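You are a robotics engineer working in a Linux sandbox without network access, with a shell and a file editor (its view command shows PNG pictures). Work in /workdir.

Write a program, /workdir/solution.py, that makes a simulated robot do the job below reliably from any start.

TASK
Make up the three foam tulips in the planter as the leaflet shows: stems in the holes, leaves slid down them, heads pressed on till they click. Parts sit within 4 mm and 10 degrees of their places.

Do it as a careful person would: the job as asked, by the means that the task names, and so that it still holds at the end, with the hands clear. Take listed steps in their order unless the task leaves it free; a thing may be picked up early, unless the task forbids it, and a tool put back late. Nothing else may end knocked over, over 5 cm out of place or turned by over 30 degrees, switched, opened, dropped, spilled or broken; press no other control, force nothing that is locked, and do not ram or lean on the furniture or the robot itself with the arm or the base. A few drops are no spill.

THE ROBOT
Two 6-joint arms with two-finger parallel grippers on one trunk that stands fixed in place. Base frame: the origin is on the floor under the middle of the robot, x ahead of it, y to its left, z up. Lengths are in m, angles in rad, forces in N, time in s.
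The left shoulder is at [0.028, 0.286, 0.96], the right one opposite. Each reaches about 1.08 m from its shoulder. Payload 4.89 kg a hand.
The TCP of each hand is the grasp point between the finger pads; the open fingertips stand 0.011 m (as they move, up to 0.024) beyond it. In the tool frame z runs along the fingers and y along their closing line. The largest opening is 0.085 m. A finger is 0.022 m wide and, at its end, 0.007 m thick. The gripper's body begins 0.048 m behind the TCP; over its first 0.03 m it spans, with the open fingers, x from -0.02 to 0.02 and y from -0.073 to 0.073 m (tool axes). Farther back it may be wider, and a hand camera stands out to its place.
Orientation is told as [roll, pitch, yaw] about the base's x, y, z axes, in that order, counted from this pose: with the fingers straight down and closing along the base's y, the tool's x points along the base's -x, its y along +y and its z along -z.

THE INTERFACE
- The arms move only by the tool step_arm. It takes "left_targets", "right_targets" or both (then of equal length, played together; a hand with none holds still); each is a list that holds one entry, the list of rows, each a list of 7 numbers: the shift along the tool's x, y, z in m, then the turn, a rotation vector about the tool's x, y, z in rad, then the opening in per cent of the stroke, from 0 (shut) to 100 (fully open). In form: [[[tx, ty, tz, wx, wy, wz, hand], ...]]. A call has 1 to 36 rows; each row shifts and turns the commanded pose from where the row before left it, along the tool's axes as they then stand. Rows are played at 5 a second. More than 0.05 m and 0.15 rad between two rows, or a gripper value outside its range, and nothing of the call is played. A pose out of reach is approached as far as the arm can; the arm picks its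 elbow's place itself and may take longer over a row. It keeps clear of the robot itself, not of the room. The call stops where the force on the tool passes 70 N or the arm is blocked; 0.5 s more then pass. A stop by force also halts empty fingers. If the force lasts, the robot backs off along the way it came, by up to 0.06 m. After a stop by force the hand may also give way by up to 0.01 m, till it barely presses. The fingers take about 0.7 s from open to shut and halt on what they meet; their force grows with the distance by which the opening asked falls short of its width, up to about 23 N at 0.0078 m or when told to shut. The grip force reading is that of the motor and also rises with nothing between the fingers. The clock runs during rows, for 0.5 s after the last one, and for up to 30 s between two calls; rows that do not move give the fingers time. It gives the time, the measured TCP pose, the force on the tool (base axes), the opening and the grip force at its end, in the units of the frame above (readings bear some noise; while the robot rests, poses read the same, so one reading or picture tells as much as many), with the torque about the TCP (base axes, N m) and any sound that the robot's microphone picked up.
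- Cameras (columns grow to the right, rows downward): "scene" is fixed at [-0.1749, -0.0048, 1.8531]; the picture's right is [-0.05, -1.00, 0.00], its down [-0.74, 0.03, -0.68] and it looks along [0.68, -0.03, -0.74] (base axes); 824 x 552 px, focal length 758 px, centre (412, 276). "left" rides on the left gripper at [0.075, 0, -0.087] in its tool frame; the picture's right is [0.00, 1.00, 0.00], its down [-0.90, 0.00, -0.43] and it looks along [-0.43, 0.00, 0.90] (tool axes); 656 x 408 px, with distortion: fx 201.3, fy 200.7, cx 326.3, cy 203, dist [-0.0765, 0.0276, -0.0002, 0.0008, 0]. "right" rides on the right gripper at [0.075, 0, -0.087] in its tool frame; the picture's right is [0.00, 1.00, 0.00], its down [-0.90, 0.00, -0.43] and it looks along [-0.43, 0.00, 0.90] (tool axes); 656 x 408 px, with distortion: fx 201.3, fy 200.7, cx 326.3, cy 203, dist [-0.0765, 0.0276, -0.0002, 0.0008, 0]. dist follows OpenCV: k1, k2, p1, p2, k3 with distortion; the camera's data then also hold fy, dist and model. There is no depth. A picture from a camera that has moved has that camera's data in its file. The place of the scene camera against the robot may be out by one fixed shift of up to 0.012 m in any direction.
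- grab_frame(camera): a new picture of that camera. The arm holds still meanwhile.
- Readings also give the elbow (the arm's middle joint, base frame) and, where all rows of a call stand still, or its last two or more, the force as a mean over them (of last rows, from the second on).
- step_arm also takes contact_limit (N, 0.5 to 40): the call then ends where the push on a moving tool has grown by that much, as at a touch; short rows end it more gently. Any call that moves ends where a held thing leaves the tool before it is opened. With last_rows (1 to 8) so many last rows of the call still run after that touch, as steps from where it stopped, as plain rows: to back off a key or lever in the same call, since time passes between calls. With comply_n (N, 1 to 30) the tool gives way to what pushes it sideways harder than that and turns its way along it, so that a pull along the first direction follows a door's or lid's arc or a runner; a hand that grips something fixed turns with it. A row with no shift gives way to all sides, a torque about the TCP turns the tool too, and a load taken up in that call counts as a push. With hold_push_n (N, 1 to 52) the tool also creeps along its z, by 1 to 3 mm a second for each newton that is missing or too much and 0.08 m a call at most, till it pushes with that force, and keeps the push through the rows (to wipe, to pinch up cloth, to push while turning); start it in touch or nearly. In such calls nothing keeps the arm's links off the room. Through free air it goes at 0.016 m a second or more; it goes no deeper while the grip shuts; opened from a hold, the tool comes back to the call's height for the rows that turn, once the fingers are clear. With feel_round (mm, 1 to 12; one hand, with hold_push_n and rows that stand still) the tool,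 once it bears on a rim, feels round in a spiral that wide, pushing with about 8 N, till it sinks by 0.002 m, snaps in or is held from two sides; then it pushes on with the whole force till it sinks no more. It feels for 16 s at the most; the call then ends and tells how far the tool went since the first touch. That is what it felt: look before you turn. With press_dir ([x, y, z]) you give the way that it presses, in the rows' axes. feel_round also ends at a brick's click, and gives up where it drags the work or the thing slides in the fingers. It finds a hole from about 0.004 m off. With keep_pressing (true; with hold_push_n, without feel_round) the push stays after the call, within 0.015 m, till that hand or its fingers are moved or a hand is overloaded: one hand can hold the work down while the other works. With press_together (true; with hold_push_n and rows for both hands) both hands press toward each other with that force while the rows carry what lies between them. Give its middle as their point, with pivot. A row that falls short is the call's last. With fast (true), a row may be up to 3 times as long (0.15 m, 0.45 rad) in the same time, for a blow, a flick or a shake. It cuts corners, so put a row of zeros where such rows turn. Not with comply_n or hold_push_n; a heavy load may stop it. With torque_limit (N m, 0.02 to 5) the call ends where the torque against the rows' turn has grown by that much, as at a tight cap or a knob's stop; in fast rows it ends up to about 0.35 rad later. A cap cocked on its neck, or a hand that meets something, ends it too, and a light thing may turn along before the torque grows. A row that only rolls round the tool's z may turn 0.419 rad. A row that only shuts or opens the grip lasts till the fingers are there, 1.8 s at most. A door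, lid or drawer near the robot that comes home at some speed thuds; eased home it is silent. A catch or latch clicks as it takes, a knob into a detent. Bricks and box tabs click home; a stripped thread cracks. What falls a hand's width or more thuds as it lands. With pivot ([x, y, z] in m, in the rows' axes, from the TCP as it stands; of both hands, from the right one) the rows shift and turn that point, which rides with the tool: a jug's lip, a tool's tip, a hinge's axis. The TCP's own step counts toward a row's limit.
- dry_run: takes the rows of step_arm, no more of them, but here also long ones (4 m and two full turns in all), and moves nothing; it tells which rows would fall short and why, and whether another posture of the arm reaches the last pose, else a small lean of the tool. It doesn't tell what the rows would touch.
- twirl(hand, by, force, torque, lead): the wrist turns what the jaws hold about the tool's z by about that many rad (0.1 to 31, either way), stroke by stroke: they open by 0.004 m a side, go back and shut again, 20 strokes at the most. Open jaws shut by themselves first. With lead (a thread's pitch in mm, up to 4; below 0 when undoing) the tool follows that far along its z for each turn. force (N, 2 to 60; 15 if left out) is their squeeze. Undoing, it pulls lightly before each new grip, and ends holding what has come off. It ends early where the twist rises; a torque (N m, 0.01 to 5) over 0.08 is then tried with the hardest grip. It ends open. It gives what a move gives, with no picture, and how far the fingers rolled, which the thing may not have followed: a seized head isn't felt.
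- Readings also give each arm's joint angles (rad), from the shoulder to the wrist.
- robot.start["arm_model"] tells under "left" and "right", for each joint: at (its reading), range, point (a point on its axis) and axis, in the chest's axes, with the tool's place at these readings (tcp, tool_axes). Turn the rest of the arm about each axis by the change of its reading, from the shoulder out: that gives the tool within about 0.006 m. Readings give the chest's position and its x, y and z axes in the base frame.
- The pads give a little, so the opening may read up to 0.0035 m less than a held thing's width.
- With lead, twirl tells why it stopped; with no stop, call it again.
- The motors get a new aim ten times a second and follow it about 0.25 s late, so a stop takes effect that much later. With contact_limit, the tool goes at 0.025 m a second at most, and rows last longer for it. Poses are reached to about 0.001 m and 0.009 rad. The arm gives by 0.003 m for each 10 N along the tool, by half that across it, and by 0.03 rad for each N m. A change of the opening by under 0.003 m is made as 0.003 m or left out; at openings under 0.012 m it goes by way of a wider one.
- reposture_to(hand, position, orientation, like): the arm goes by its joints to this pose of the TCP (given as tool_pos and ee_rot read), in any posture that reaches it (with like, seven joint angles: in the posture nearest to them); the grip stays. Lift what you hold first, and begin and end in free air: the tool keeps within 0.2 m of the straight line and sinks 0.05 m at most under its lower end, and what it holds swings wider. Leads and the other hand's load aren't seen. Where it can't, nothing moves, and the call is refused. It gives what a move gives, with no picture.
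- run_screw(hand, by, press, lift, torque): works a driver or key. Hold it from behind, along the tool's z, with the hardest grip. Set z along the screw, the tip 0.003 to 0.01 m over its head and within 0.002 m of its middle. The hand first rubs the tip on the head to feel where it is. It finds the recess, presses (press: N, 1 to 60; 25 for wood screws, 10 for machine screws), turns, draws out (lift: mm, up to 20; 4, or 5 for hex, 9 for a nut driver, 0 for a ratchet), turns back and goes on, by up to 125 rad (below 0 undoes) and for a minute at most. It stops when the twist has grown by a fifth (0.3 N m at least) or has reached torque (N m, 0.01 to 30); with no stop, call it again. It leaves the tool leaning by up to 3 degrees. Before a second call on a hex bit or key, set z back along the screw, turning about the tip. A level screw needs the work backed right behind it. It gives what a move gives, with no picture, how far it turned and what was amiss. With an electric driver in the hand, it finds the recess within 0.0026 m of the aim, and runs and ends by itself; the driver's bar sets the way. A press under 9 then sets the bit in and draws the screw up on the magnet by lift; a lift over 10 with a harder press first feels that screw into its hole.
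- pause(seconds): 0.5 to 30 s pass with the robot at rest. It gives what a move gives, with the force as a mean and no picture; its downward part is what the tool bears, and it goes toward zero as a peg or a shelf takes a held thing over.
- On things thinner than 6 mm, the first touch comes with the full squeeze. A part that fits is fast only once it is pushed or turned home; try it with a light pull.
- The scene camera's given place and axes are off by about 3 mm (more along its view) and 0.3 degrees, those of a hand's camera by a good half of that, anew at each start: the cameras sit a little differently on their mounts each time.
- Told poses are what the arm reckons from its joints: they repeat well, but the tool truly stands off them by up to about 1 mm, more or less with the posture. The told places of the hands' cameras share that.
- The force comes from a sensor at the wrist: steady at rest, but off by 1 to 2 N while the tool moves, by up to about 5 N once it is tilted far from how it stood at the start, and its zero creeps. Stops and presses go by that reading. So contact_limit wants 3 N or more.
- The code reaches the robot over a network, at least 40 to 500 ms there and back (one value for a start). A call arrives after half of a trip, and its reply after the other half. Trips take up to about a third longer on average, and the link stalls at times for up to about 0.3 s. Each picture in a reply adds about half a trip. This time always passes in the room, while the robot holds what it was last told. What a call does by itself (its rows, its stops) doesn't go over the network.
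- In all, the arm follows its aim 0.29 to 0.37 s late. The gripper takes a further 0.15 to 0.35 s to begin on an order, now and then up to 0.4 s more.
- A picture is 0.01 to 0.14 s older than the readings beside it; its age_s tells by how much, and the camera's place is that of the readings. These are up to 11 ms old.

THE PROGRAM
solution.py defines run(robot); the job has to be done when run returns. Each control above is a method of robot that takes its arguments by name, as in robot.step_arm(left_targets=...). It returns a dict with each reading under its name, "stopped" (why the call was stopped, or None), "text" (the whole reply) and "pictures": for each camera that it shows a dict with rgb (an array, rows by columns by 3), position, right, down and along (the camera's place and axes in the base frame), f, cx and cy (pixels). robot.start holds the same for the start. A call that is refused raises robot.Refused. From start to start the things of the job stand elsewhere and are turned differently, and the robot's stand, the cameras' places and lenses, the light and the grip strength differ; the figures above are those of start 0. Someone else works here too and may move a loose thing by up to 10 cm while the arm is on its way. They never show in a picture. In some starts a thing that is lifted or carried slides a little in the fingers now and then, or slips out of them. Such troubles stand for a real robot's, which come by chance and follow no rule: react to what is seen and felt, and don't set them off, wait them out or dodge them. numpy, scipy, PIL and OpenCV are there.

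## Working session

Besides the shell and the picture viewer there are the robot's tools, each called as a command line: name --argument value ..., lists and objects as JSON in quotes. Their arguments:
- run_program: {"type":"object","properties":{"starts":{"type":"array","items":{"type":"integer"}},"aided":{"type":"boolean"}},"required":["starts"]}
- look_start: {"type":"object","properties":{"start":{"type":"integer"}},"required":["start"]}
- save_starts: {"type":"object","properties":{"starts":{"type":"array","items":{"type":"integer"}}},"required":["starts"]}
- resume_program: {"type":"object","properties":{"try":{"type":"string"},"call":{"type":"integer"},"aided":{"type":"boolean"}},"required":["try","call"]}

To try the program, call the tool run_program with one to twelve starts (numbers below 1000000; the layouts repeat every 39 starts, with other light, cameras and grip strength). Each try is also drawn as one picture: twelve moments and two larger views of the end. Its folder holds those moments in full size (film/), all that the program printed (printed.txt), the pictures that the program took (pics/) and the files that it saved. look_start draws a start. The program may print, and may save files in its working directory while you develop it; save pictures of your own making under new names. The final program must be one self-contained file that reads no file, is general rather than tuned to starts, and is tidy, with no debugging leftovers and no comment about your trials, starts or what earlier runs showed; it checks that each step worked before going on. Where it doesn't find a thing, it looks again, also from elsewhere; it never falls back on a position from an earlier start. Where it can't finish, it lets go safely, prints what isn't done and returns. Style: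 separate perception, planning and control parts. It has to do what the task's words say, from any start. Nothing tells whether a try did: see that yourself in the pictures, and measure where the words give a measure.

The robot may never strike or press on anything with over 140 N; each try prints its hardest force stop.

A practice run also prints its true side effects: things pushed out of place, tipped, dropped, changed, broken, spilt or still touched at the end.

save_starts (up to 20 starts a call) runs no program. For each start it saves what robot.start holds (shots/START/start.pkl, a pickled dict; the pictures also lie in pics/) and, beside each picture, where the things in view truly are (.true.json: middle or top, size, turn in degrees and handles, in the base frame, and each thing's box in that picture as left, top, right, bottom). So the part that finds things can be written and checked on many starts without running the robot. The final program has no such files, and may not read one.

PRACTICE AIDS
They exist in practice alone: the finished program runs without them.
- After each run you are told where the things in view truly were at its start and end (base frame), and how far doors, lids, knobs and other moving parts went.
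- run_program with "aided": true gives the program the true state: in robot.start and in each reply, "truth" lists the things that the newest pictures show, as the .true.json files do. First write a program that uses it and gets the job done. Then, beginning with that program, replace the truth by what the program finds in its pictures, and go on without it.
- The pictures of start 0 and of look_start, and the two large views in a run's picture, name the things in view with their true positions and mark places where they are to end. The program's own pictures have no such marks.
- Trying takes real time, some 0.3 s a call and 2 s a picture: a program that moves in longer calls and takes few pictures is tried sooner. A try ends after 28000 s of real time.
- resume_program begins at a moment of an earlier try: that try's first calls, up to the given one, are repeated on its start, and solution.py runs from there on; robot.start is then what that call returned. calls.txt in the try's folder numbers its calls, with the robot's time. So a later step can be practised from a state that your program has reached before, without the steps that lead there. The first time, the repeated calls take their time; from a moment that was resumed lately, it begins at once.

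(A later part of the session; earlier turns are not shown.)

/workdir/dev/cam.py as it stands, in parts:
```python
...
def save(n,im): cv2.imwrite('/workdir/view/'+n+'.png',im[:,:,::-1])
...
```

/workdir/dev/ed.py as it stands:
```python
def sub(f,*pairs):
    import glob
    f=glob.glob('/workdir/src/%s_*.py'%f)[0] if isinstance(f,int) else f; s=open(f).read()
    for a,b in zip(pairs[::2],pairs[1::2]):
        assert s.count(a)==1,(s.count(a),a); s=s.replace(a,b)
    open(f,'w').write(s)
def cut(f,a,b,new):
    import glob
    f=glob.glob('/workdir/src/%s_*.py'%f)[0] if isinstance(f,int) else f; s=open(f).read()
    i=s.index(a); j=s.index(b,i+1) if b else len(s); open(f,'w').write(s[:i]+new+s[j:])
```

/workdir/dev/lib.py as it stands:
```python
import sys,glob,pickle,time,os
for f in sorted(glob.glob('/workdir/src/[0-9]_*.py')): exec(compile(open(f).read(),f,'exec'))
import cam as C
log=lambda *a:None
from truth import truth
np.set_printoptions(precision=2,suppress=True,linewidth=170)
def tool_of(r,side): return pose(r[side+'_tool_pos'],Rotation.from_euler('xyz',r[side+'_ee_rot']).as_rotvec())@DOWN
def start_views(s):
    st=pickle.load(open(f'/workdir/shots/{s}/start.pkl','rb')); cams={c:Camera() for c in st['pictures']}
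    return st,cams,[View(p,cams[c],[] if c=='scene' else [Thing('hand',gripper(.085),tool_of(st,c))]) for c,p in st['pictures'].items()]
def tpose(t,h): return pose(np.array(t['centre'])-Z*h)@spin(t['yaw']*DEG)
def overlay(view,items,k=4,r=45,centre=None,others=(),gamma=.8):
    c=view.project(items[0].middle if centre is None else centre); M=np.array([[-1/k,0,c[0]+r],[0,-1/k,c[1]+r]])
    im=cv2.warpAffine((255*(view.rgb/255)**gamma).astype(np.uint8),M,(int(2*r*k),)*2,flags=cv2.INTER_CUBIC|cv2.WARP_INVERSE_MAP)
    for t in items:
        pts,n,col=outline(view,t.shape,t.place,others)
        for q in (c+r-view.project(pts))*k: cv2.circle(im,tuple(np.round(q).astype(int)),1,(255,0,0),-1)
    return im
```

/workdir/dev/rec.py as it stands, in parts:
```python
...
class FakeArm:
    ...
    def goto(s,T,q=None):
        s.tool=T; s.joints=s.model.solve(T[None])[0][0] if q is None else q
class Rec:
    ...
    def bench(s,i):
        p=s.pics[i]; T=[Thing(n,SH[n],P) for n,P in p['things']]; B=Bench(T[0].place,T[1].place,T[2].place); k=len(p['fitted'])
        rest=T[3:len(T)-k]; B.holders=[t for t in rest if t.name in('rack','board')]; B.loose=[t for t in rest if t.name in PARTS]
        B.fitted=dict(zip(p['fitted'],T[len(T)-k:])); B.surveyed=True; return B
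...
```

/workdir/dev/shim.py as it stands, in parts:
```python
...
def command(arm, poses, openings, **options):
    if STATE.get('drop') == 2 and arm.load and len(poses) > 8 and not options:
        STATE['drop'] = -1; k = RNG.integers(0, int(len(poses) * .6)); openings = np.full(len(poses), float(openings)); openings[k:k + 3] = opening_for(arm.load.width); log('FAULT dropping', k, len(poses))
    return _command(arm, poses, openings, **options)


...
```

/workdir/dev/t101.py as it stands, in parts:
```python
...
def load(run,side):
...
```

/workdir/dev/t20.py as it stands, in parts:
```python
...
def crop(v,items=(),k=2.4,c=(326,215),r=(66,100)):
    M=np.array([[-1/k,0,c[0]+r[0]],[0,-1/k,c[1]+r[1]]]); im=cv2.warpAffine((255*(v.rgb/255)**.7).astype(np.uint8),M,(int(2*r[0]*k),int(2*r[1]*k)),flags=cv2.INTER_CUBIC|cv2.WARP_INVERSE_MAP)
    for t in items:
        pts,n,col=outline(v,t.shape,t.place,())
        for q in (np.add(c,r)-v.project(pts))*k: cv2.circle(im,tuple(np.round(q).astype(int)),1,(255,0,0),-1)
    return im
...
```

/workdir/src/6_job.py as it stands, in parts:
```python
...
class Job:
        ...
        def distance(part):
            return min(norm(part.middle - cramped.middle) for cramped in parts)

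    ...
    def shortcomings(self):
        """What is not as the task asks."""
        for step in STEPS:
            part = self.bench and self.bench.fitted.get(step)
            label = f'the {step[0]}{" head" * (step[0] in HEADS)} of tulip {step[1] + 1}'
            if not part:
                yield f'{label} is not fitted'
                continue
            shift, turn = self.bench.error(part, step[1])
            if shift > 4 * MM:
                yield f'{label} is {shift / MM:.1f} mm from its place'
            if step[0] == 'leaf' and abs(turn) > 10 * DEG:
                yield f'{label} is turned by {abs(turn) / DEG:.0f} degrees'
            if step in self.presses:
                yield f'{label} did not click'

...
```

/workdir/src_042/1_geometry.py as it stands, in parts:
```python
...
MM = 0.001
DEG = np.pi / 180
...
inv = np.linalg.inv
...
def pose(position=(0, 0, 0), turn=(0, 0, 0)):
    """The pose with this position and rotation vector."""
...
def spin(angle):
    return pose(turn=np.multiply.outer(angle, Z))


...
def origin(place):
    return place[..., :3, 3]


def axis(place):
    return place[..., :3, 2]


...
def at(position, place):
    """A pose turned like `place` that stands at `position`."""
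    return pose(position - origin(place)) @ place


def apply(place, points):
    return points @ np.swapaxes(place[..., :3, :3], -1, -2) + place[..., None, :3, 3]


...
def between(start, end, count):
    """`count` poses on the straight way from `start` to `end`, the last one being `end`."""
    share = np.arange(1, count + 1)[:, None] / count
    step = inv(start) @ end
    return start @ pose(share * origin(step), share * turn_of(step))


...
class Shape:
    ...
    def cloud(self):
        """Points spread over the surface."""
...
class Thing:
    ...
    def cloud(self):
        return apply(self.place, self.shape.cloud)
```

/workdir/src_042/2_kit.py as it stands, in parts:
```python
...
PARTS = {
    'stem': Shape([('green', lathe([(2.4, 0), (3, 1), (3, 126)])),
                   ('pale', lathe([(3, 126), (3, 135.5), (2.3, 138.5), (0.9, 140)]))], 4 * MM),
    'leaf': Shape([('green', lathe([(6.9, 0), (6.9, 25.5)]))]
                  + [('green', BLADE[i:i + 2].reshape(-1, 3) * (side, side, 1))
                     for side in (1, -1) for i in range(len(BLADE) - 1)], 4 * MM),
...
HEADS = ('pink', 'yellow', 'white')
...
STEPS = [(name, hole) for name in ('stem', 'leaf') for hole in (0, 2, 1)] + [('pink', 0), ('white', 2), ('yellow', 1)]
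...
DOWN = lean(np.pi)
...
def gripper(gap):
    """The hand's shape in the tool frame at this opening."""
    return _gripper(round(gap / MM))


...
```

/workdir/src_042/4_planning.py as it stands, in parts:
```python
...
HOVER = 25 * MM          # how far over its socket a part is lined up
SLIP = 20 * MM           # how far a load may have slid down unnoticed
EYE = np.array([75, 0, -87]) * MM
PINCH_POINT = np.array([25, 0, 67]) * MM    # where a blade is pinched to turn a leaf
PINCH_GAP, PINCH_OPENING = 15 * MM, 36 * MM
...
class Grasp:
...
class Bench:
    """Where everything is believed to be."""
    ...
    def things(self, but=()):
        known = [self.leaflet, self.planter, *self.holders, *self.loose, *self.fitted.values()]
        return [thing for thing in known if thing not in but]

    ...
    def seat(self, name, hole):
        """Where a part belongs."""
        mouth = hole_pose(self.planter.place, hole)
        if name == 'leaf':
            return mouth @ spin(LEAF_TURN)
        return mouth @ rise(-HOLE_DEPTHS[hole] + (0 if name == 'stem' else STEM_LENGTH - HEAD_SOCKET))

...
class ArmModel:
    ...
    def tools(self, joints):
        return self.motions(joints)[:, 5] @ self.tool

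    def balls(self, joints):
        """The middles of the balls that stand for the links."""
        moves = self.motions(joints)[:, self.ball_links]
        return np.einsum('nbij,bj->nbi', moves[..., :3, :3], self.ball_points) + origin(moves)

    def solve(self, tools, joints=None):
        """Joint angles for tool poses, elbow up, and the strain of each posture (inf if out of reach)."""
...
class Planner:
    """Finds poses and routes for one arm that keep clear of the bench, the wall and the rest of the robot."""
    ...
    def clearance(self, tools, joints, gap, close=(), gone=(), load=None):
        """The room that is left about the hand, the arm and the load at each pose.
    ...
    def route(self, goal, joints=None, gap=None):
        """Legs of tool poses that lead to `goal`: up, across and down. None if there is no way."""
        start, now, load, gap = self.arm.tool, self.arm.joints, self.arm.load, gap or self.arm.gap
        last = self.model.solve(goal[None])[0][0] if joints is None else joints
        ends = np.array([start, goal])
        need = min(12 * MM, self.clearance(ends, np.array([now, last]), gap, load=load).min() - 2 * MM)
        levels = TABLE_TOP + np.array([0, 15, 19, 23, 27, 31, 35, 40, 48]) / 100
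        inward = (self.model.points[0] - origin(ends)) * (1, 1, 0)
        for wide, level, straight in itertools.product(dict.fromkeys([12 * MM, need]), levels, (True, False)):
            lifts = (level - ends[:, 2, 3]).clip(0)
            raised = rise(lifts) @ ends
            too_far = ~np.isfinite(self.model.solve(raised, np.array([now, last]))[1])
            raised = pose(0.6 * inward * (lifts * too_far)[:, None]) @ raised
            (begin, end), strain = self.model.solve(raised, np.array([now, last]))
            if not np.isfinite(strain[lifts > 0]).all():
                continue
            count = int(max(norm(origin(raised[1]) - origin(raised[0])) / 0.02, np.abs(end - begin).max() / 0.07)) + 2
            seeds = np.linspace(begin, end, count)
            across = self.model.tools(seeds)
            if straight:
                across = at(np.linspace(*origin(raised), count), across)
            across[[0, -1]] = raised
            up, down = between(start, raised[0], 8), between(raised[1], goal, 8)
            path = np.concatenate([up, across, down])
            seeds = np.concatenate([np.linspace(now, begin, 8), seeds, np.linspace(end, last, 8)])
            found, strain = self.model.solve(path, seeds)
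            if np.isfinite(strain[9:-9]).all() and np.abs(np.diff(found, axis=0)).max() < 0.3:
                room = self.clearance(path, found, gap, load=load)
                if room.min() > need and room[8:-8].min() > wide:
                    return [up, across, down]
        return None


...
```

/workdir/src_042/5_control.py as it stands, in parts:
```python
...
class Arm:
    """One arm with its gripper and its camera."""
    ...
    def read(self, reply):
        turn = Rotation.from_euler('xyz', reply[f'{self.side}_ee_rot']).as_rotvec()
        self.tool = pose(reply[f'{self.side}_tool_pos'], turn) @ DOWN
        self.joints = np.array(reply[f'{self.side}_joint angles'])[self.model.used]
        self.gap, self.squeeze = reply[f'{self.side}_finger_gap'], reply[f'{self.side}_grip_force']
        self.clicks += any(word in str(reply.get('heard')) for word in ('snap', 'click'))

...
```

View /workdir/view/a.png

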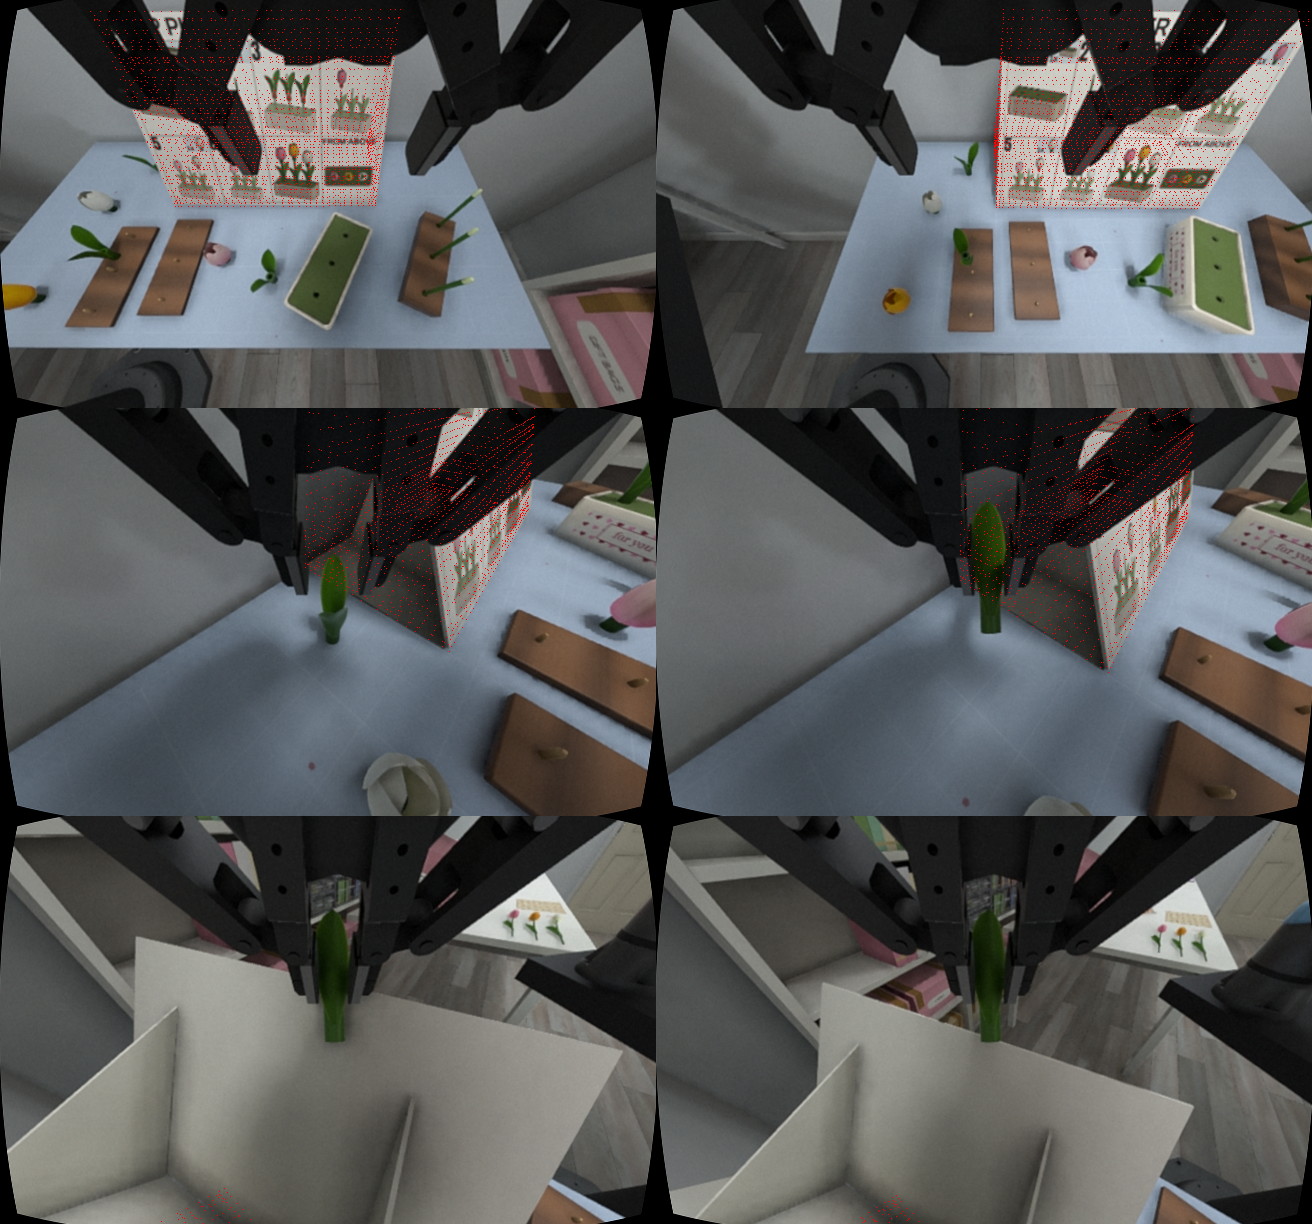

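```bash
cd /workdir; cat > dev/t102.py <<'E'
from t101 import *
from rec import FakeArm, why
np.set_printoptions(precision=3)
names,V,cam=load('042_start227','right')
st=pickle.load(open(glob.glob('/workdir/shots/*/start.pkl')[0],'rb'))
import glob
for f in glob.glob('/workdir/shots/*/start.pkl'):
    s=int(f.split('/')[-2])
    if s%39==227%39: st=pickle.load(open(f,'rb')); print('using',s)
A={k:FakeArm(st,k) for k in('left','right')}
q=A['left'].model.parked; A['left'].goto(A['left'].model.tools(q[None])[0],q)
t0=V('138').own[0].place; t1=V('142').own[0].place
A['right'].goto(t0); A['right'].gap=.015
print('q0',A['right'].joints,origin(t0),'t1',origin(t1),A['right'].model.solve(t1[None]))
B=Bench(pose([.737,-.072,.72])@spin(-45*DEG),pose([.773,-.073,.72])@spin(-45*DEG),pose([.762,-.25,.72])@spin(-162*DEG)); B.surveyed=True
for s in STEPS[:3]: B.fitted[s]=Thing('stem',PARTS['stem'],B.seat(*s))
B.fitted['leaf',1]=Thing('leaf',PARTS['leaf'],B.seat('leaf',1))
leaf=Thing('leaf',PARTS['leaf'],pose([.644,.184,.72+.075])@spin(-3*DEG))
A['right'].load=Grasp(0,leaf,t0,.019).load
P=Planner(A['right'],A['left'],B)
legs=P.route(t1)
path=np.concatenate(legs); qq=A['right'].joints[None]
for T in path:
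    qq,_=P.model.solve(T[None],qq); L=B.leaflet
    d=gripper(.015).distance(apply(inv(T),L.cloud)).min(); b=(cKDTree(L.cloud).query(P.model.balls(qq)[0])[0]-P.model.ball_radii)
    ld=cKDTree(L.cloud).query(apply(T@A['right'].load.place,leaf.shape.cloud))[0].min()
    print(origin(T),axis(T),qq[0],'hand %.0f arm %.0f(%d) load %.0f'%(d*1e3,b.min()*1e3,b.argmin(),ld*1e3))
E
cd dev; python t102.py; cd ..; cat > solution.py <<'E'
def run(robot):
    print(robot.start['text'][:1500])
E
```

```text
using 32
q0 [0.692 0.925 1.093 2.206 1.75  0.741] [0.645 0.184 0.831] t1 [ 0.769 -0.247  1.004] (array([[0.171, 0.679, 1.018, 1.576, 1.924, 1.968]]), array([0.]))
[0.645 0.184 0.846] [ 0.255 -0.02  -0.967] [0.692 0.908 1.084 2.18  1.75  0.741] hand 23 arm 111(18) load 39
[0.645 0.184 0.861] [ 0.255 -0.02  -0.967] [0.692 0.893 1.073 2.153 1.75  0.741] hand 27 arm 119(18) load 39
[0.645 0.184 0.876] [ 0.255 -0.02  -0.967] [0.692 0.878 1.06  2.126 1.75  0.741] hand 27 arm 128(18) load 39
[0.645 0.184 0.89 ] [ 0.255 -0.02  -0.967] [0.692 0.864 1.046 2.098 1.75  0.741] hand 26 arm 138(18) load 41
[0.645 0.184 0.905] [ 0.255 -0.02  -0.967] [0.692 0.851 1.03  2.069 1.75  0.741] hand 27 arm 149(18) load 43
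[0.645 0.184 0.92 ] [ 0.255 -0.02  -0.967] [0.692 0.839 1.012 2.039 1.75  0.741] hand 28 arm 160(18) load 46
[0.645 0.184 0.935] [ 0.255 -0.02  -0.967] [0.692 0.828 0.993 2.009 1.75  0.741] hand 31 arm 171(18) load 50
[0.645 0.184 0.95 ] [ 0.255 -0.02  -0.967] [0.692 0.818 0.972 1.978 1.75  0.741] hand 35 arm 183(18) load 56
[0.645 0.184 0.95 ] [ 0.255 -0.02  -0.967] [0.692 0.818 0.972 1.978 1.75  0.741] hand 35 arm 183(18) load 56
[0.651 0.165 0.952] [ 0.249 -0.04  -0.968] [0.673 0.798 0.997 1.969 1.758 0.798] hand 29 arm 181(18) load 47
[0.656 0.146 0.955] [ 0.242 -0.059 -0.968] [0.654 0.78  1.019 1.959 1.766 0.854] hand 24 arm 180(18) load 41
[0.661 0.127 0.957] [ 0.234 -0.078 -0.969] [0.633 0.763 1.04  1.949 1.774 0.91 ] hand 25 arm 180(18) load 42
[0.667 0.109 0.959] [ 0.226 -0.097 -0.969] [0.613 0.747 1.058 1.937 1.782 0.966] hand 31 arm 181(18) load 50
[0.672 0.09  0.962] [ 0.216 -0.116 -0.969] [0.592 0.732 1.074 1.924 1.789 1.021] hand 39 arm 182(18) load 59
[0.677 0.071 0.964] [ 0.206 -0.134 -0.969] [0.571 0.718 1.088 1.911 1.797 1.076] hand 48 arm 185(18) load 69
[0.683 0.053 0.966] [ 0.196 -0.152 -0.969] [0.549 0.706 1.1   1.897 1.804 1.13 ] hand 56 arm 189(18) load 78
[0.688 0.034 0.969] [ 0.184 -0.169 -0.968] [0.527 0.695 1.11  1.882 1.812 1.184] hand 65 arm 193(18) load 87
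[0.694 0.015 0.971] [ 0.172 -0.186 -0.967] [0.505 0.685 1.118 1.866 1.819 1.238] hand 71 arm 197(18) load 97
[ 0.699 -0.003  0.973] [ 0.16  -0.202 -0.966] [0.482 0.676 1.124 1.85  1.827 1.291] hand 77 arm 202(18) load 106
[ 0.704 -0.022  0.976] [ 0.146 -0.218 -0.965] [0.459 0.668 1.129 1.833 1.834 1.345] hand 83 arm 206(18) load 115
[ 0.71  -0.041  0.978] [ 0.132 -0.233 -0.963] [0.436 0.662 1.131 1.815 1.841 1.397] hand 84 arm 210(18) load 125
[ 0.715 -0.06   0.98 ] [ 0.118 -0.248 -0.962] [0.412 0.657 1.131 1.797 1.849 1.45 ] hand 85 arm 214(18) load 134
[ 0.72  -0.078  0.983] [ 0.103 -0.262 -0.96 ] [0.388 0.653 1.129 1.778 1.856 1.502] hand 92 arm 218(18) load 143
[ 0.726 -0.097  0.985] [ 0.087 -0.275 -0.957] [0.365 0.65  1.126 1.758 1.863 1.554] hand 92 arm 222(18) load 152
[ 0.731 -0.116  0.987] [ 0.071 -0.288 -0.955] [0.341 0.649 1.12  1.738 1.871 1.606] hand 93 arm 226(18) load 162
[ 0.736 -0.134  0.99 ] [ 0.055 -0.301 -0.952] [0.316 0.649 1.112 1.717 1.878 1.658] hand 96 arm 230(18) load 171
[ 0.742 -0.153  0.992] [ 0.038 -0.312 -0.949] [0.292 0.65  1.102 1.696 1.886 1.71 ] hand 97 arm 234(18) load 181
[ 0.747 -0.172  0.994] [ 0.021 -0.323 -0.946] [0.268 0.653 1.09  1.674 1.893 1.762] hand 97 arm 238(18) load 190
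[ 0.753 -0.19   0.997] [ 0.003 -0.333 -0.943] [0.243 0.657 1.076 1.65  1.901 1.813] hand 100 arm 242(18) load 200
[ 0.758 -0.209  0.999] [-0.015 -0.343 -0.939] [0.219 0.663 1.059 1.627 1.909 1.865] hand 104 arm 247(18) load 209
[ 0.763 -0.228  1.001] [-0.034 -0.352 -0.935] [0.195 0.67  1.04  1.602 1.916 1.917] hand 109 arm 251(18) load 219
[ 0.769 -0.247  1.004] [-0.053 -0.36  -0.931] [0.171 0.679 1.018 1.576 1.924 1.968] hand 116 arm 255(18) load 228
[ 0.769 -0.247  1.004] [-0.053 -0.36  -0.931] [0.171 0.679 1.018 1.576 1.924 1.968] hand 116 arm 255(18) load 228
[ 0.769 -0.247  1.004] [-0.053 -0.36  -0.931] [0.171 0.679 1.018 1.576 1.924 1.968] hand 116 arm 255(18) load 228
[ 0.769 -0.247  1.004] [-0.053 -0.36  -0.931] [0.171 0.679 1.018 1.576 1.924 1.968] hand 116 arm 255(18) load 228
[ 0.769 -0.247  1.004] [-0.053 -0.36  -0.931] [0.171 0.679 1.018 1.576 1.924 1.968] hand 116 arm 255(18) load 228
[ 0.769 -0.247  1.004] [-0.053 -0.36  -0.931] [0.171 0.679 1.018 1.576 1.924 1.968] hand 116 arm 255(18) load 228
[ 0.769 -0.247  1.004] [-0.053 -0.36  -0.931] [0.171 0.679 1.018 1.576 1.924 1.968] hand 116 arm 255(18) load 228
[ 0.769 -0.247  1.004] [-0.053 -0.36  -0.931] [0.171 0.679 1.018 1.576 1.924 1.968] hand 116 arm 255(18) load 228
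[ 0.769 -0.247  1.004] [-0.053 -0.36  -0.931] [0.171 0.679 1.018 1.576 1.924 1.968] hand 116 arm 255(18) load 228
```

resume_program --try "042_start227" --call 112

```text
start 227: the program ran to its end; ended at 262 s after 0 calls; force stops 0; side effects: leaves is still touched; picture: runs/043_start227/film.png
truly, at the start (base frame, m): tulip planter middle [0.762, -0.25, 0.749], turned -162.0 degrees; tulip stem middle [0.834, -0.379, 0.796], turned -70.0 degrees; tulip stem middle [0.893, -0.358, 0.796], turned -70.0 degrees; tulip stem middle [0.951, -0.336, 0.796], turned -70.0 degrees; tulip leaf sleeve middle [0.681, -0.189, 0.757], turned -145.0 degrees; tulip leaf sleeve middle [0.644, 0.184, 0.757], turned -3.0 degrees; tulip leaf sleeve middle [0.506, 0.038, 0.767], turned 71.0 degrees; tulip head middle [0.64, -0.101, 0.75], turned 86.0 degrees; tulip head middle [0.389, 0.059, 0.75], turned -172.0 degrees; tulip head middle [0.529, 0.158, 0.75], turned 130.0 degrees; leaf board middle [0.497, 0.012, 0.733], turned -45.0 degrees; flower board middle [0.581, -0.049, 0.73], turned -45.0 degrees; leaflet middle [0.84, -0.004, 0.853], turned -45.0 degrees
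truly, at the end (base frame, m): tulip planter middle [0.762, -0.25, 0.749], turned -162.0 degrees; tulip stem middle [0.809, -0.236, 0.798], turned -53.0 degrees; tulip stem middle [0.715, -0.266, 0.798], turned -67.0 degrees; tulip stem middle [0.763, -0.252, 0.818], turned -66.0 degrees; tulip leaf sleeve middle [0.681, -0.189, 0.757], turned -145.0 degrees; tulip leaf sleeve middle [0.755, -0.219, 0.969], turned -89.0 degrees; tulip leaf sleeve middle [0.808, -0.237, 0.814], turned 122.0 degrees; tulip head middle [0.64, -0.101, 0.75], turned 86.0 degrees; tulip head middle [0.389, 0.059, 0.75], turned -172.0 degrees; tulip head middle [0.529, 0.158, 0.75], turned 130.0 degrees; leaflet middle [0.849, -0.239, 0.869], turned -37.0 degrees; stem rack middle [0.892, -0.356, 0.736], turned -69.0 degrees; flower board middle [0.571, -0.074, 0.73], turned -54.0 degrees; leaf board middle [0.497, 0.012, 0.733], turned -45.0 degrees
clock: 261.6
left_tool_pos: [0.1516, 0.6729, 1.4413]
left_ee_rot: [-0.003, 0.0, 1.74]
left_wrist_force: [0.3, -0.4, 0.3]
left_torque: [0.05, 0.04, 0.0]
left_finger_gap: 0.0851
left_grip_force: 0.1
left_joint angles: [-1.747, -0.25, 0.0, 0.902, 0.653, 1.567, -0.007]
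left_elbow: [0.085, 0.318, 1.372]
right_tool_pos: [0.7554, -0.1998, 0.9955]
right_ee_rot: [-0.007, -0.355, -1.585]
right_wrist_force: [1.2, 1.1, -0.1]
right_torque: [-0.06, 0.14, -0.02]
right_finger_gap: 0.0187
right_grip_force: 14.5
right_joint angles: [0.234, 0.668, 0.0, 1.059, 1.628, 1.911, 1.838]
right_elbow: [0.3139, -0.3521, 1.2939]
right joints allow a turn about the tool's z of: [1.222, -4.887]
chest position: [-0.0001, 0.0001, 0.96]
chest axes: [[1.0, 0.0, 0.0], [0.0, 1.0, 0.0], [0.0, 0.0, 1.0]]
```

View /workdir/runs/042_start227/film/06_262s.png

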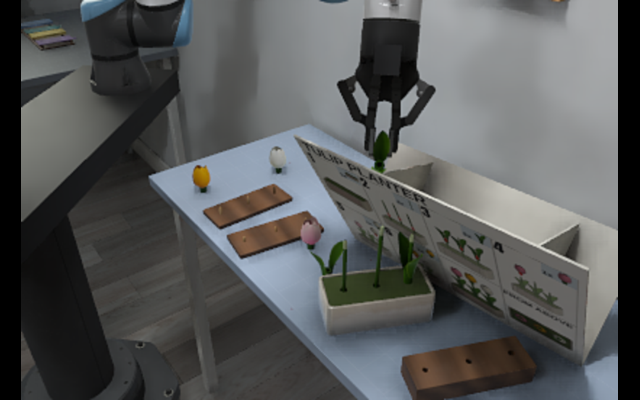

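```bash
cd /workdir; cat src/[1-5]_*.py | grep -v '#DEBUG' > solution.py; cat >> solution.py <<'E'
def run(robot):
    from PIL import Image
    np.set_printoptions(precision=3, suppress=True)
    arm = Arm.__new__(Arm); arm.robot, arm.side, arm.clicks = robot, 'right', 0
    class M: used = np.array([1,1,0,1,1,1,1], bool)
    arm.model = M
    arm.opening = 12.5 * MM
    r = robot.pause(seconds=0.5); arm.read(r); print(r['text'][:400])
    t0 = arm.tool.copy()
    end = pose([0.7554, -0.1998, 0.9955], Rotation.from_euler('xyz', [-0.007, -0.355, -1.585]).as_rotvec()) @ DOWN
    up = at([*origin(t0)[:2], 0.91], t0)
    path = [*between(t0, up, 2), *between(up, end, 20)[:8]]
    for T in path:
        arm.command(between(arm.tool, T, 3), arm.opening)
        r = robot.grab_frame(camera='scene')
        print(origin(arm.tool), [(t['name'], t.get('centre'), t.get('yaw')) for t in r['truth'] if 'leaflet' in t['name']])
E
grep -n "truth" dev/shim.py | head -5
```

```text
5:REC = dict(pics=[], truth=[]); LOG = []; STATE = dict(truth=[], calls=0, clock=0, last={})
13:        T = [t for t in STATE['truth'] if name in t['name']]
108:            p = dict(p); p['png'] = cv2.imencode('.png', p.pop('rgb'))[1]; p.update(side=c, truth=r.get('truth'), call=STATE['calls'])
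116:        if r.get('truth') and r.get('pictures'):
117:            new = r['truth']; old = [t for t in STATE['truth'] if not any(u['name'] == t['name'] and norm(np.subtract(u['centre'], t['centre'])) < .012 for u in new)]
```

resume_program --try "042_start227" --call 111 --aided true

```text
start 227: the program ran to its end; ended at 271 s after 21 calls; force stops 0; side effects: leaves is still touched; picture: runs/044_start227/film.png
truly, at the start (base frame, m): tulip planter middle [0.762, -0.25, 0.749], turned -162.0 degrees; tulip stem middle [0.834, -0.379, 0.796], turned -70.0 degrees; tulip stem middle [0.893, -0.358, 0.796], turned -70.0 degrees; tulip stem middle [0.951, -0.336, 0.796], turned -70.0 degrees; tulip leaf sleeve middle [0.681, -0.189, 0.757], turned -145.0 degrees; tulip leaf sleeve middle [0.644, 0.184, 0.757], turned -3.0 degrees; tulip leaf sleeve middle [0.506, 0.038, 0.767], turned 71.0 degrees; tulip head middle [0.64, -0.101, 0.75], turned 86.0 degrees; tulip head middle [0.389, 0.059, 0.75], turned -172.0 degrees; tulip head middle [0.529, 0.158, 0.75], turned 130.0 degrees; leaf board middle [0.497, 0.012, 0.733], turned -45.0 degrees; flower board middle [0.581, -0.049, 0.73], turned -45.0 degrees; leaflet middle [0.84, -0.004, 0.853], turned -45.0 degrees
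truly, at the end (base frame, m): tulip planter middle [0.762, -0.25, 0.749], turned -162.0 degrees; tulip stem middle [0.809, -0.234, 0.798], turned -54.0 degrees; tulip stem middle [0.715, -0.266, 0.798], turned -67.0 degrees; tulip stem middle [0.763, -0.252, 0.818], turned -66.0 degrees; tulip leaf sleeve middle [0.681, -0.189, 0.757], turned -145.0 degrees; tulip leaf sleeve middle [0.703, 0.02, 0.917], turned -37.0 degrees; tulip leaf sleeve middle [0.809, -0.234, 0.813], turned 81.0 degrees; tulip head middle [0.64, -0.101, 0.75], turned 86.0 degrees; tulip head middle [0.389, 0.059, 0.75], turned -172.0 degrees; tulip head middle [0.529, 0.158, 0.75], turned 130.0 degrees; leaflet middle [0.863, -0.117, 0.867], turned -38.0 degrees; flower board middle [0.568, -0.082, 0.73], turned -48.0 degrees; leaf board middle [0.497, 0.012, 0.733], turned -45.0 degrees
clock: 254.1
left_tool_pos: [0.1519, 0.673, 1.4414]
left_ee_rot: [-0.004, 0.0, 1.74]
left_wrist_force: [0.0, 0.2, 0.1]
left_mean force: [-0.04, 0.14, -0.09]
left_torque: [-0.03, -0.02, 0.0]
left_finger_gap: 0.0851
left_grip_force: 0.1
left_joint angles: [-1.747, -0.25, 0.0, 0.902, 0.653, 1.567, -0.007]
left_elbow: [0.0848, 0.3179, 1.3721]
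right_tool_pos: [0.6446, 0.1833, 0.8311]
right_ee_rot: [-0.
[0.644 0.183 0.87 ] [('leaflet', [0.84, -0.004, 0.853], -45.0)]
[0.645 0.183 0.91 ] [('leaflet', [0.84, -0.004, 0.853], -45.0)]
[0.65  0.164 0.914] [('leaflet', [0.84, -0.004, 0.853], -45.0)]
[0.656 0.144 0.918] [('leaflet', [0.835, -0.014, 0.853], -43.0)]
[0.661 0.127 0.923] [('leaflet', [0.83, -0.019, 0.853], -41.0)]
[0.667 0.107 0.927] [('leaflet', [0.835, -0.038, 0.854], -40.0)]
[0.671 0.088 0.931] [('leaflet', [0.841, -0.057, 0.856], -39.0)]
[0.678 0.069 0.936] [('leaflet', [0.847, -0.078, 0.858], -39.0)]
[0.683 0.049 0.94 ] [('leaflet', [0.854, -0.1, 0.863], -39.0)]
[0.689 0.031 0.945] [('leaflet', [0.863, -0.117, 0.867], -38.0)]
```

```bash
cd /workdir; cat >> dev/t102.py <<'E'
print('---- level .91')
up=at([*origin(t0)[:2],.91],t0); path=between(up,t1,44)[:12]; qq=A['right'].joints[None]
hand=gripper(.0187)
for T in path:
    qq,_=P.model.solve(T[None],qq); L=B.leaflet
    loc=apply(inv(T),L.cloud); d=hand.distance(loc)
    ld=cKDTree(L.cloud).query(apply(T@A['right'].load.place,leaf.shape.cloud))[0].min()
    print(origin(T),'hand %.0f'%(d.min()*1e3),loc[d.argmin()]*1e3,L.cloud[d.argmin()],'load %.0f'%(ld*1e3),'clr',P.clearance(T[None],qq,.0187,load=A['right'].load)*1e3)
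E
cd dev; python t102.py | sed -n '/----/,$p'; sed -n 105,165p ../src/1_geometry.py; ls ../runs/044_start227/pics ../runs/044_start227/film
```

```text
---- level .91
[0.648 0.174 0.912] hand 23 [-32.082 -30.553  47.258] [0.688 0.139 0.875] load 39 clr [17.058]
[0.651 0.164 0.914] hand 21 [-30.934 -17.647  45.007] [0.689 0.14  0.879] load 37 clr [14.807]
[0.654 0.154 0.916] hand 20 [-33.643  -1.128  35.276] [0.694 0.145 0.891] load 32 clr [14.143]
[0.656 0.144 0.919] hand 17 [-28.327   9.472  36.03 ] [0.694 0.145 0.891] load 27 clr [11.327]
[0.659 0.135 0.921] hand 12 [-22.293  19.683  36.535] [0.694 0.145 0.891] load 25 clr [6.335]
[0.662 0.125 0.923] hand 13 [-23.22   28.468  34.727] [0.701 0.142 0.895] load 26 clr [6.504]
[0.665 0.115 0.925] hand 17 [-19.34   33.166  40.071] [0.704 0.136 0.891] load 30 clr [11.476]
[0.668 0.105 0.927] hand 22 [-22.857  37.269  43.29 ] [0.713 0.127 0.891] load 35 clr [15.742]
[0.67  0.096 0.929] hand 26 [-26.091  41.755  46.444] [0.722 0.118 0.891] load 41 clr [20.]
[0.673 0.086 0.931] hand 30 [-40.722  42.396  53.033] [0.74  0.1   0.891] load 46 clr [20.]
[0.676 0.076 0.933] hand 33 [-43.463  48.075  56.106] [0.749 0.091 0.891] load 51 clr [20.]
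[0.679 0.066 0.936] hand 39 [-16.664  53.971  63.1  ] [0.735 0.095 0.879] load 57 clr [20.]
def paced(path, step, turn, eased=False):
    """Poses along a path, its first left out, at most `step` and `turn` apart. Eased, they crowd at both ends."""
    moves = inv(path[:-1]) @ path[1:]
    times = np.append(0, np.cumsum(np.maximum(norm(origin(moves)) / step, norm(turn_of(moves)) / turn) + 1e-9))
    marks = np.linspace(0, 1, int(times[-1] * (1.5 if eased else 1)) + 2)[1:]
    marks = times[-1] * (marks ** 2 * (3 - 2 * marks) if eased else marks)
    index = np.searchsorted(times, marks).clip(1, len(moves)) - 1
    share = ((marks - times[index]) / np.diff(times)[index])[:, None]
    return path[index] @ pose(share * origin(moves[index]), share * turn_of(moves[index]))


class Shape:
    """A rigid body made of convex pieces, each given as (colour, corner points in mm)."""

    def __init__(self, pieces, spacing=5 * MM):
        self.colours = np.array([colour for colour, _ in pieces])
        self.corners = [np.asarray(corners, float) * MM for _, corners in pieces]
        self.hulls = [ConvexHull(corners) for corners in self.corners]
        faces = [np.unique(hull.equations.round(5), axis=0) for hull in self.hulls]
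        self.faces = np.vstack(faces)
        self.first_face = np.cumsum([0] + [len(f) for f in faces[:-1]])
        self.spacing = spacing
        points = np.vstack(self.corners)
        self.middle = (points.min(0) + points.max(0)) / 2
        self.radius = norm(points - self.middle).max()

    def cloud(self):
        """Points spread over the surface."""
        points = []
        for hull in self.hulls:
            for triangle in hull.points[hull.simplices]:
                steps = int(1.5 * norm(triangle - np.roll(triangle, 1, 0)).max() / self.spacing) + 1
                i, j = np.triu_indices(steps + 1)
                points.append(np.column_stack([i, j - i, steps - j]) / steps @ triangle)
        points = np.vstack(points)
        points = points[np.argsort(-norm(points - self.middle))]
        return points[np.unique(np.round(points / self.spacing), axis=0, return_index=True)[1]]

    def distance(self, points):
        """How far points lie outside the body at least (negative inside)."""
        heights = self.faces[:, :3] @ points.T + self.faces[:, 3:]
        return np.min([part.max(0) for part in np.split(heights, self.first_face[1:])], axis=0)

    def hits(self, start, rays):
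        """At what multiple of each ray it enters each piece (inf where it misses)."""
        slope = rays @ self.faces[:, :3].T
        crossing = -(self.faces[:, :3] @ start + self.faces[:, 3]) / np.where(slope == 0, 1e-12, slope)
        enter = np.maximum.reduceat(np.where(slope < 0, crossing, 0), self.first_face, axis=1)
        leave = np.minimum.reduceat(np.where(slope < 0, np.inf, crossing), self.first_face, axis=1)
        return np.where(enter < leave, enter, np.inf)


def every(*choices):
    """All combinations of the choices, as one row of values for each."""
    return np.array(list(itertools.product(*choices))).T


def box(xs, ys, zs):
    return every(xs, ys, zs).T.astype(float)

../runs/044_start227/film:
00_0s.png
01_22s.png
02_52s.png
03_87s.png
04_113s.png
05_133s.png
06_173s.png
07_207s.png
08_256s.png
09_261s.png
10_267s.png
11_271s.png

../runs/044_start227/pics:
139_right.json
139_right.png
142_scene.json
142_scene.png
144_scene.json
144_scene.png
146_scene.json
146_scene.png
148_scene.json
148_scene.png
150_scene.json
150_scene.png
152_scene.json
152_scene.png
154_scene.json
154_scene.png
156_scene.json
156_scene.png
158_scene.json
158_scene.png
160_scene.json
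160_scene.png
```

```bash
cd /workdir; python - <<'E'
from PIL import Image
import json,numpy as np
d='runs/044_start227/'
ims=[]
for n in ('146','148','152'):
    p=json.load(open(d+f'pics/{n}_scene.json')); v=np.array([.67,.14,.9])-p['position']
    u=p['cx']+p['f']*(v@p['right'])/(v@p['along']); w=p['cy']+p['f']*(v@p['down'])/(v@p['along'])
    ims.append(Image.open(d+f'pics/{n}_scene.png').convert('RGB').crop((int(u-55),int(w-70),int(u+55),int(w+70))).resize((440,560),Image.BICUBIC))
im=Image.new('RGB',(1320,960))
for i,m in enumerate(ims): im.paste(m,(440*i,0))
im.paste(Image.open(d+'film/09_261s.png').convert('RGB'),(0,560)); im.paste(Image.open(d+'pics/139_right.png').convert('RGB').rotate(180),(660,560))
im.save('view/a.png')
E
```

```text
(no output)
```

View /workdir/view/a.png

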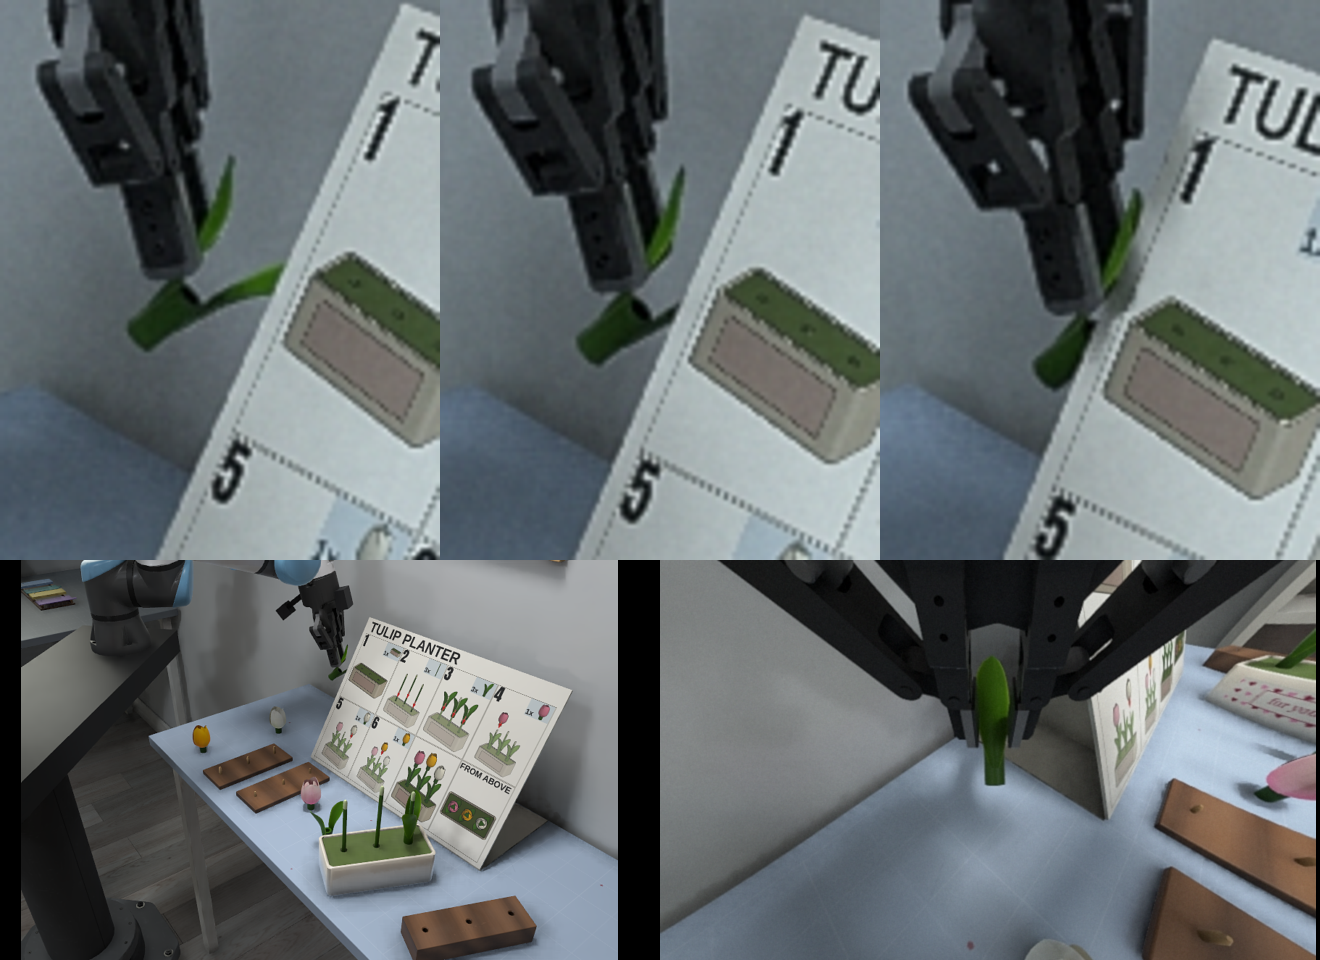

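```bash
cd /workdir; python - <<'E'
import sys
sys.path.insert(0,'dev')
from ed import *
sub(4, """SLIP = 20 * MM           # how far a load may have slid down unnoticed
""", """SLIP = 20 * MM           # how far a load may have slid down unnoticed
BERTH = 90 * MM          # how far from everything a load is rather carried, since it may swing out in the fingers
""",
"""        for wide, level, straight in itertools.product(dict.fromkeys([12 * MM, need]), levels, (True, False)):
""", """        things = cKDTree(np.vstack([thing.cloud for thing in self.bench.things()]))
        demands = dict.fromkeys([(12 * MM, BERTH * bool(load)), (12 * MM, 0), (need, 0)])
        for (wide, berth), level, straight in itertools.product(demands, levels, (True, False)):
""",
"""            across[[0, -1]] = raised
""", """            across[[0, -1]] = raised
            if things.query(origin(across))[0].min() < berth:
                continue
""")
sub(6, """            if shift > 4 * MM:
""", """            # A stem hardly shows once its head is on, and the head then speaks for it.
            headed = any((name, step[1]) in self.bench.fitted for name in HEADS)
            if shift > 4 * MM and not (step[0] == 'stem' and headed):
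""")
E
cd dev; python t102.py | sed -n '1,/----/p' | cut -c1-120 | sed -n '2,60p' | awk 'NR%4==0'; cd ..; python - <<'E'
import json,os,numpy as np
from PIL import Image
d='runs/042_start219/'
P=sorted(f for f in os.listdir(d+'pics') if f.endswith('.json'))[3:]
C=[l.split() for l in open(d+'calls.txt') if 'grab_frame' in l]
for f,c in zip(P,C):
    if 130<int(c[0])<262:
        p=json.load(open(d+'pics/'+f)); print(f[:5],c[0],np.round(p['position'],2),np.round(p['along'],1),end=' | ')
E
```

```text
[0.645 0.184 0.906] [ 0.255 -0.02  -0.967] [0.692 0.851 1.03  2.068 1.75  0.741] hand 27 arm 149(18) load 43
[0.645 0.184 1.005] [ 0.255 -0.02  -0.967] [0.692 0.793 0.875 1.856 1.75  0.741] hand 40 arm 229(18) load 72
[0.656 0.146 1.03 ] [ 0.242 -0.059 -0.968] [0.654 0.749 0.88  1.789 1.766 0.854] hand 42 arm 245(18) load 75
[0.677 0.071 1.03 ] [ 0.206 -0.134 -0.969] [0.571 0.689 0.967 1.761 1.797 1.076] hand 70 arm 243(18) load 102
[ 0.699 -0.003  1.03 ] [ 0.16  -0.202 -0.966] [0.482 0.651 1.02  1.72  1.827 1.291] hand 93 arm 250(18) load 134
[ 0.72  -0.078  1.03 ] [ 0.103 -0.262 -0.96 ] [0.388 0.633 1.04  1.669 1.856 1.502] hand 108 arm 258(18) load 167
[ 0.742 -0.153  1.03 ] [ 0.038 -0.312 -0.949] [0.292 0.636 1.027 1.607 1.886 1.71 ] hand 107 arm 265(18) load 200
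[ 0.763 -0.228  1.03 ] [-0.034 -0.352 -0.935] [0.195 0.662 0.98  1.534 1.916 1.917] hand 119 arm 273(18) load 233
[ 0.769 -0.247  1.02 ] [-0.053 -0.36  -0.931] [0.171 0.674 0.984 1.537 1.924 1.968] hand 120 arm 267(18) load 237
[ 0.769 -0.247  1.007] [-0.053 -0.36  -0.931] [0.171 0.678 1.011 1.568 1.924 1.968] hand 116 arm 257(18) load 230
166_r 135 [0.55 0.06 0.95] [ 0.1 -0.1 -1. ] | 172_r 140 [ 0.84 -0.42  1.06] [ 0.6  0.2 -0.8] | 174_r 142 [ 0.72 -0.29  1.06] [ 0.6  0.2 -0.8] | 176_r 144 [ 0.59 -0.17  1.06] [ 0.6  0.2 -0.8] | 178_r 146 [ 0.47 -0.04  1.06] [ 0.6  0.2 -0.8] | 180_r 148 [0.35 0.08 1.06] [ 0.6  0.2 -0.8] | 183_r 150 [ 0.76 -0.12  0.98] [ 0.4 -0.4 -0.9] | 185_r 152 [ 0.73 -0.31  0.91] [ 0.4  0.8 -0.5] | 187_r 154 [ 0.78 -0.2   0.98] [ 0.2  0.2 -0.9] | 189_r 156 [ 0.86 -0.22  0.97] [-0.4  0.4 -0.9] | 192_r 158 [ 0.53 -0.04  0.91] [-0.2  0.6 -0.8] | 194_r 160 [0.41 0.09 0.9 ] [ 0.6 -0.2 -0.8] | 199_r 164 [0.46 0.08 0.91] [ 0.3 -0.1 -0.9] | 205_r 170 [0.5  0.06 0.94] [ 0.3 -0.1 -0.9] | 209_r 173 [ 0.9  -0.32  0.97] [-0.4  0.8 -0.4] | 211_r 175 [ 0.9  -0.32  0.94] [-0.4  0.8 -0.4] | 214_r 178 [ 0.9  -0.32  0.99] [-0.4  0.8 -0.4] | 220_r 183 [ 0.84 -0.45  1.06] [ 0.5  0.5 -0.8] | 222_r 185 [ 0.8  -0.38  1.06] [ 0.2  0.6 -0.8] | 224_r 187 [ 0.68 -0.25  1.06] [ 0.2  0.6 -0.8] | 226_r 189 [ 0.55 -0.13  1.06] [ 0.2  0.6 -0.8] | 228_r 191 [ 0.43 -0.01  1.06] [ 0.2  0.6 -0.8] | 230_r 193 [ 0.76 -0.12  0.98] [ 0.4 -0.4 -0.9] | 233_r 195 [ 0.69 -0.29  0.98] [ 0.5  0.5 -0.6] | 235_r 197 [ 0.78 -0.19  0.98] [ 0.3  0.2 -0.9] | 237_r 199 [ 0.86 -0.22  0.97] [-0.4  0.4 -0.9] | 239_r 201 [ 0.82 -0.26  0.97] [-0.2  0.6 -0.8] | 242_r 203 [ 0.7  -0.14  0.97] [ 0.6 -0.2 -0.8] | 245_r 206 [ 0.63 -0.21  0.92] [ 0.4  0.1 -0.9] | 253_r 213 [ 0.62 -0.21  0.92] [ 0.4  0.1 -0.9] | 263_r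 222 [ 0.87 -0.48  1.06] [ 0.5  0.5 -0.8] | 265_r 224 [ 0.79 -0.31  1.09] [ 0.4  0.4 -0.9] | 267_r 226 [ 0.66 -0.19  1.09] [ 0.4  0.4 -0.9] | 269_r 228 [ 0.54 -0.06  1.09] [ 0.4  0.4 -0.9] | 271_r 230 [0.41 0.06 1.09] [ 0.4  0.4 -0.9] | 273_r 232 [ 0.76 -0.12  0.98] [ 0.4 -0.4 -0.9] | 275_r 234 [ 0.69 -0.29  0.98] [ 0.5  0.5 -0.6] | 277_r 236 [ 0.78 -0.19  0.98] [ 0.2  0.2 -0.9] | 280_r 238 [ 0.86 -0.22  0.97] [-0.4  0.4 -0.9] | 282_r 240 [ 0.82 -0.26  0.97] [-0.2  0.6 -0.8] | 284_r 242 [ 0.7  -0.14  0.97] [ 0.6 -0.2 -0.8] | 290_l 247 [ 0.62 -0.26  0.97] [ 0.9 -0.2 -0.3] | 292_l 249 [ 0.61 -0.24  0.97] [ 0.9  0.  -0.5] | 294_l 251 [ 0.59 -0.17  1.06] [ 0.6  0.2 -0.8] | 296_l 253 [ 0.47 -0.04  1.06] [ 0.6  0.2 -0.8] | 298_l 255 [0.35 0.08 1.06] [ 0.6  0.2 -0.8] | 300_l 257 [ 0.71 -0.07  0.94] [ 0.5 -0.5 -0.6] | 303_l 259 [ 0.67 -0.16  0.94] [ 0.8 -0.  -0.6] | 
```

```bash
cd /workdir; python - <<'E'
from PIL import Image
import numpy as np
d='runs/042_start219/pics/'
ims=[]
for n in ('199','205','209','211','214','233','235','237','242'):
    a=np.array(Image.open(d+n+'_right.png').convert('RGB').rotate(180).crop((196,110,456,300)).resize((440,320),Image.BICUBIC))
    ims.append((255*(a/255)**.7).astype(np.uint8))
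Image.fromarray(np.vstack([np.hstack(ims[i:i+3]) for i in (0,3,6)])).save('view/a.png')
E
sed -n 170,183p runs/042_start219/calls.txt
```

```text
170 399.4 s grab_frame
171 408.0 s step_arm
172 410.6 s step_arm
173 410.7 s grab_frame
174 413.7 s step_arm
175 413.8 s grab_frame
176 415.7 s step_arm
177 419.3 s step_arm
178 419.4 s grab_frame
179 421.4 s step_arm
180 423.9 s step_arm
181 426.2 s step_arm
182 430.7 s step_arm
183 430.9 s grab_frame
```

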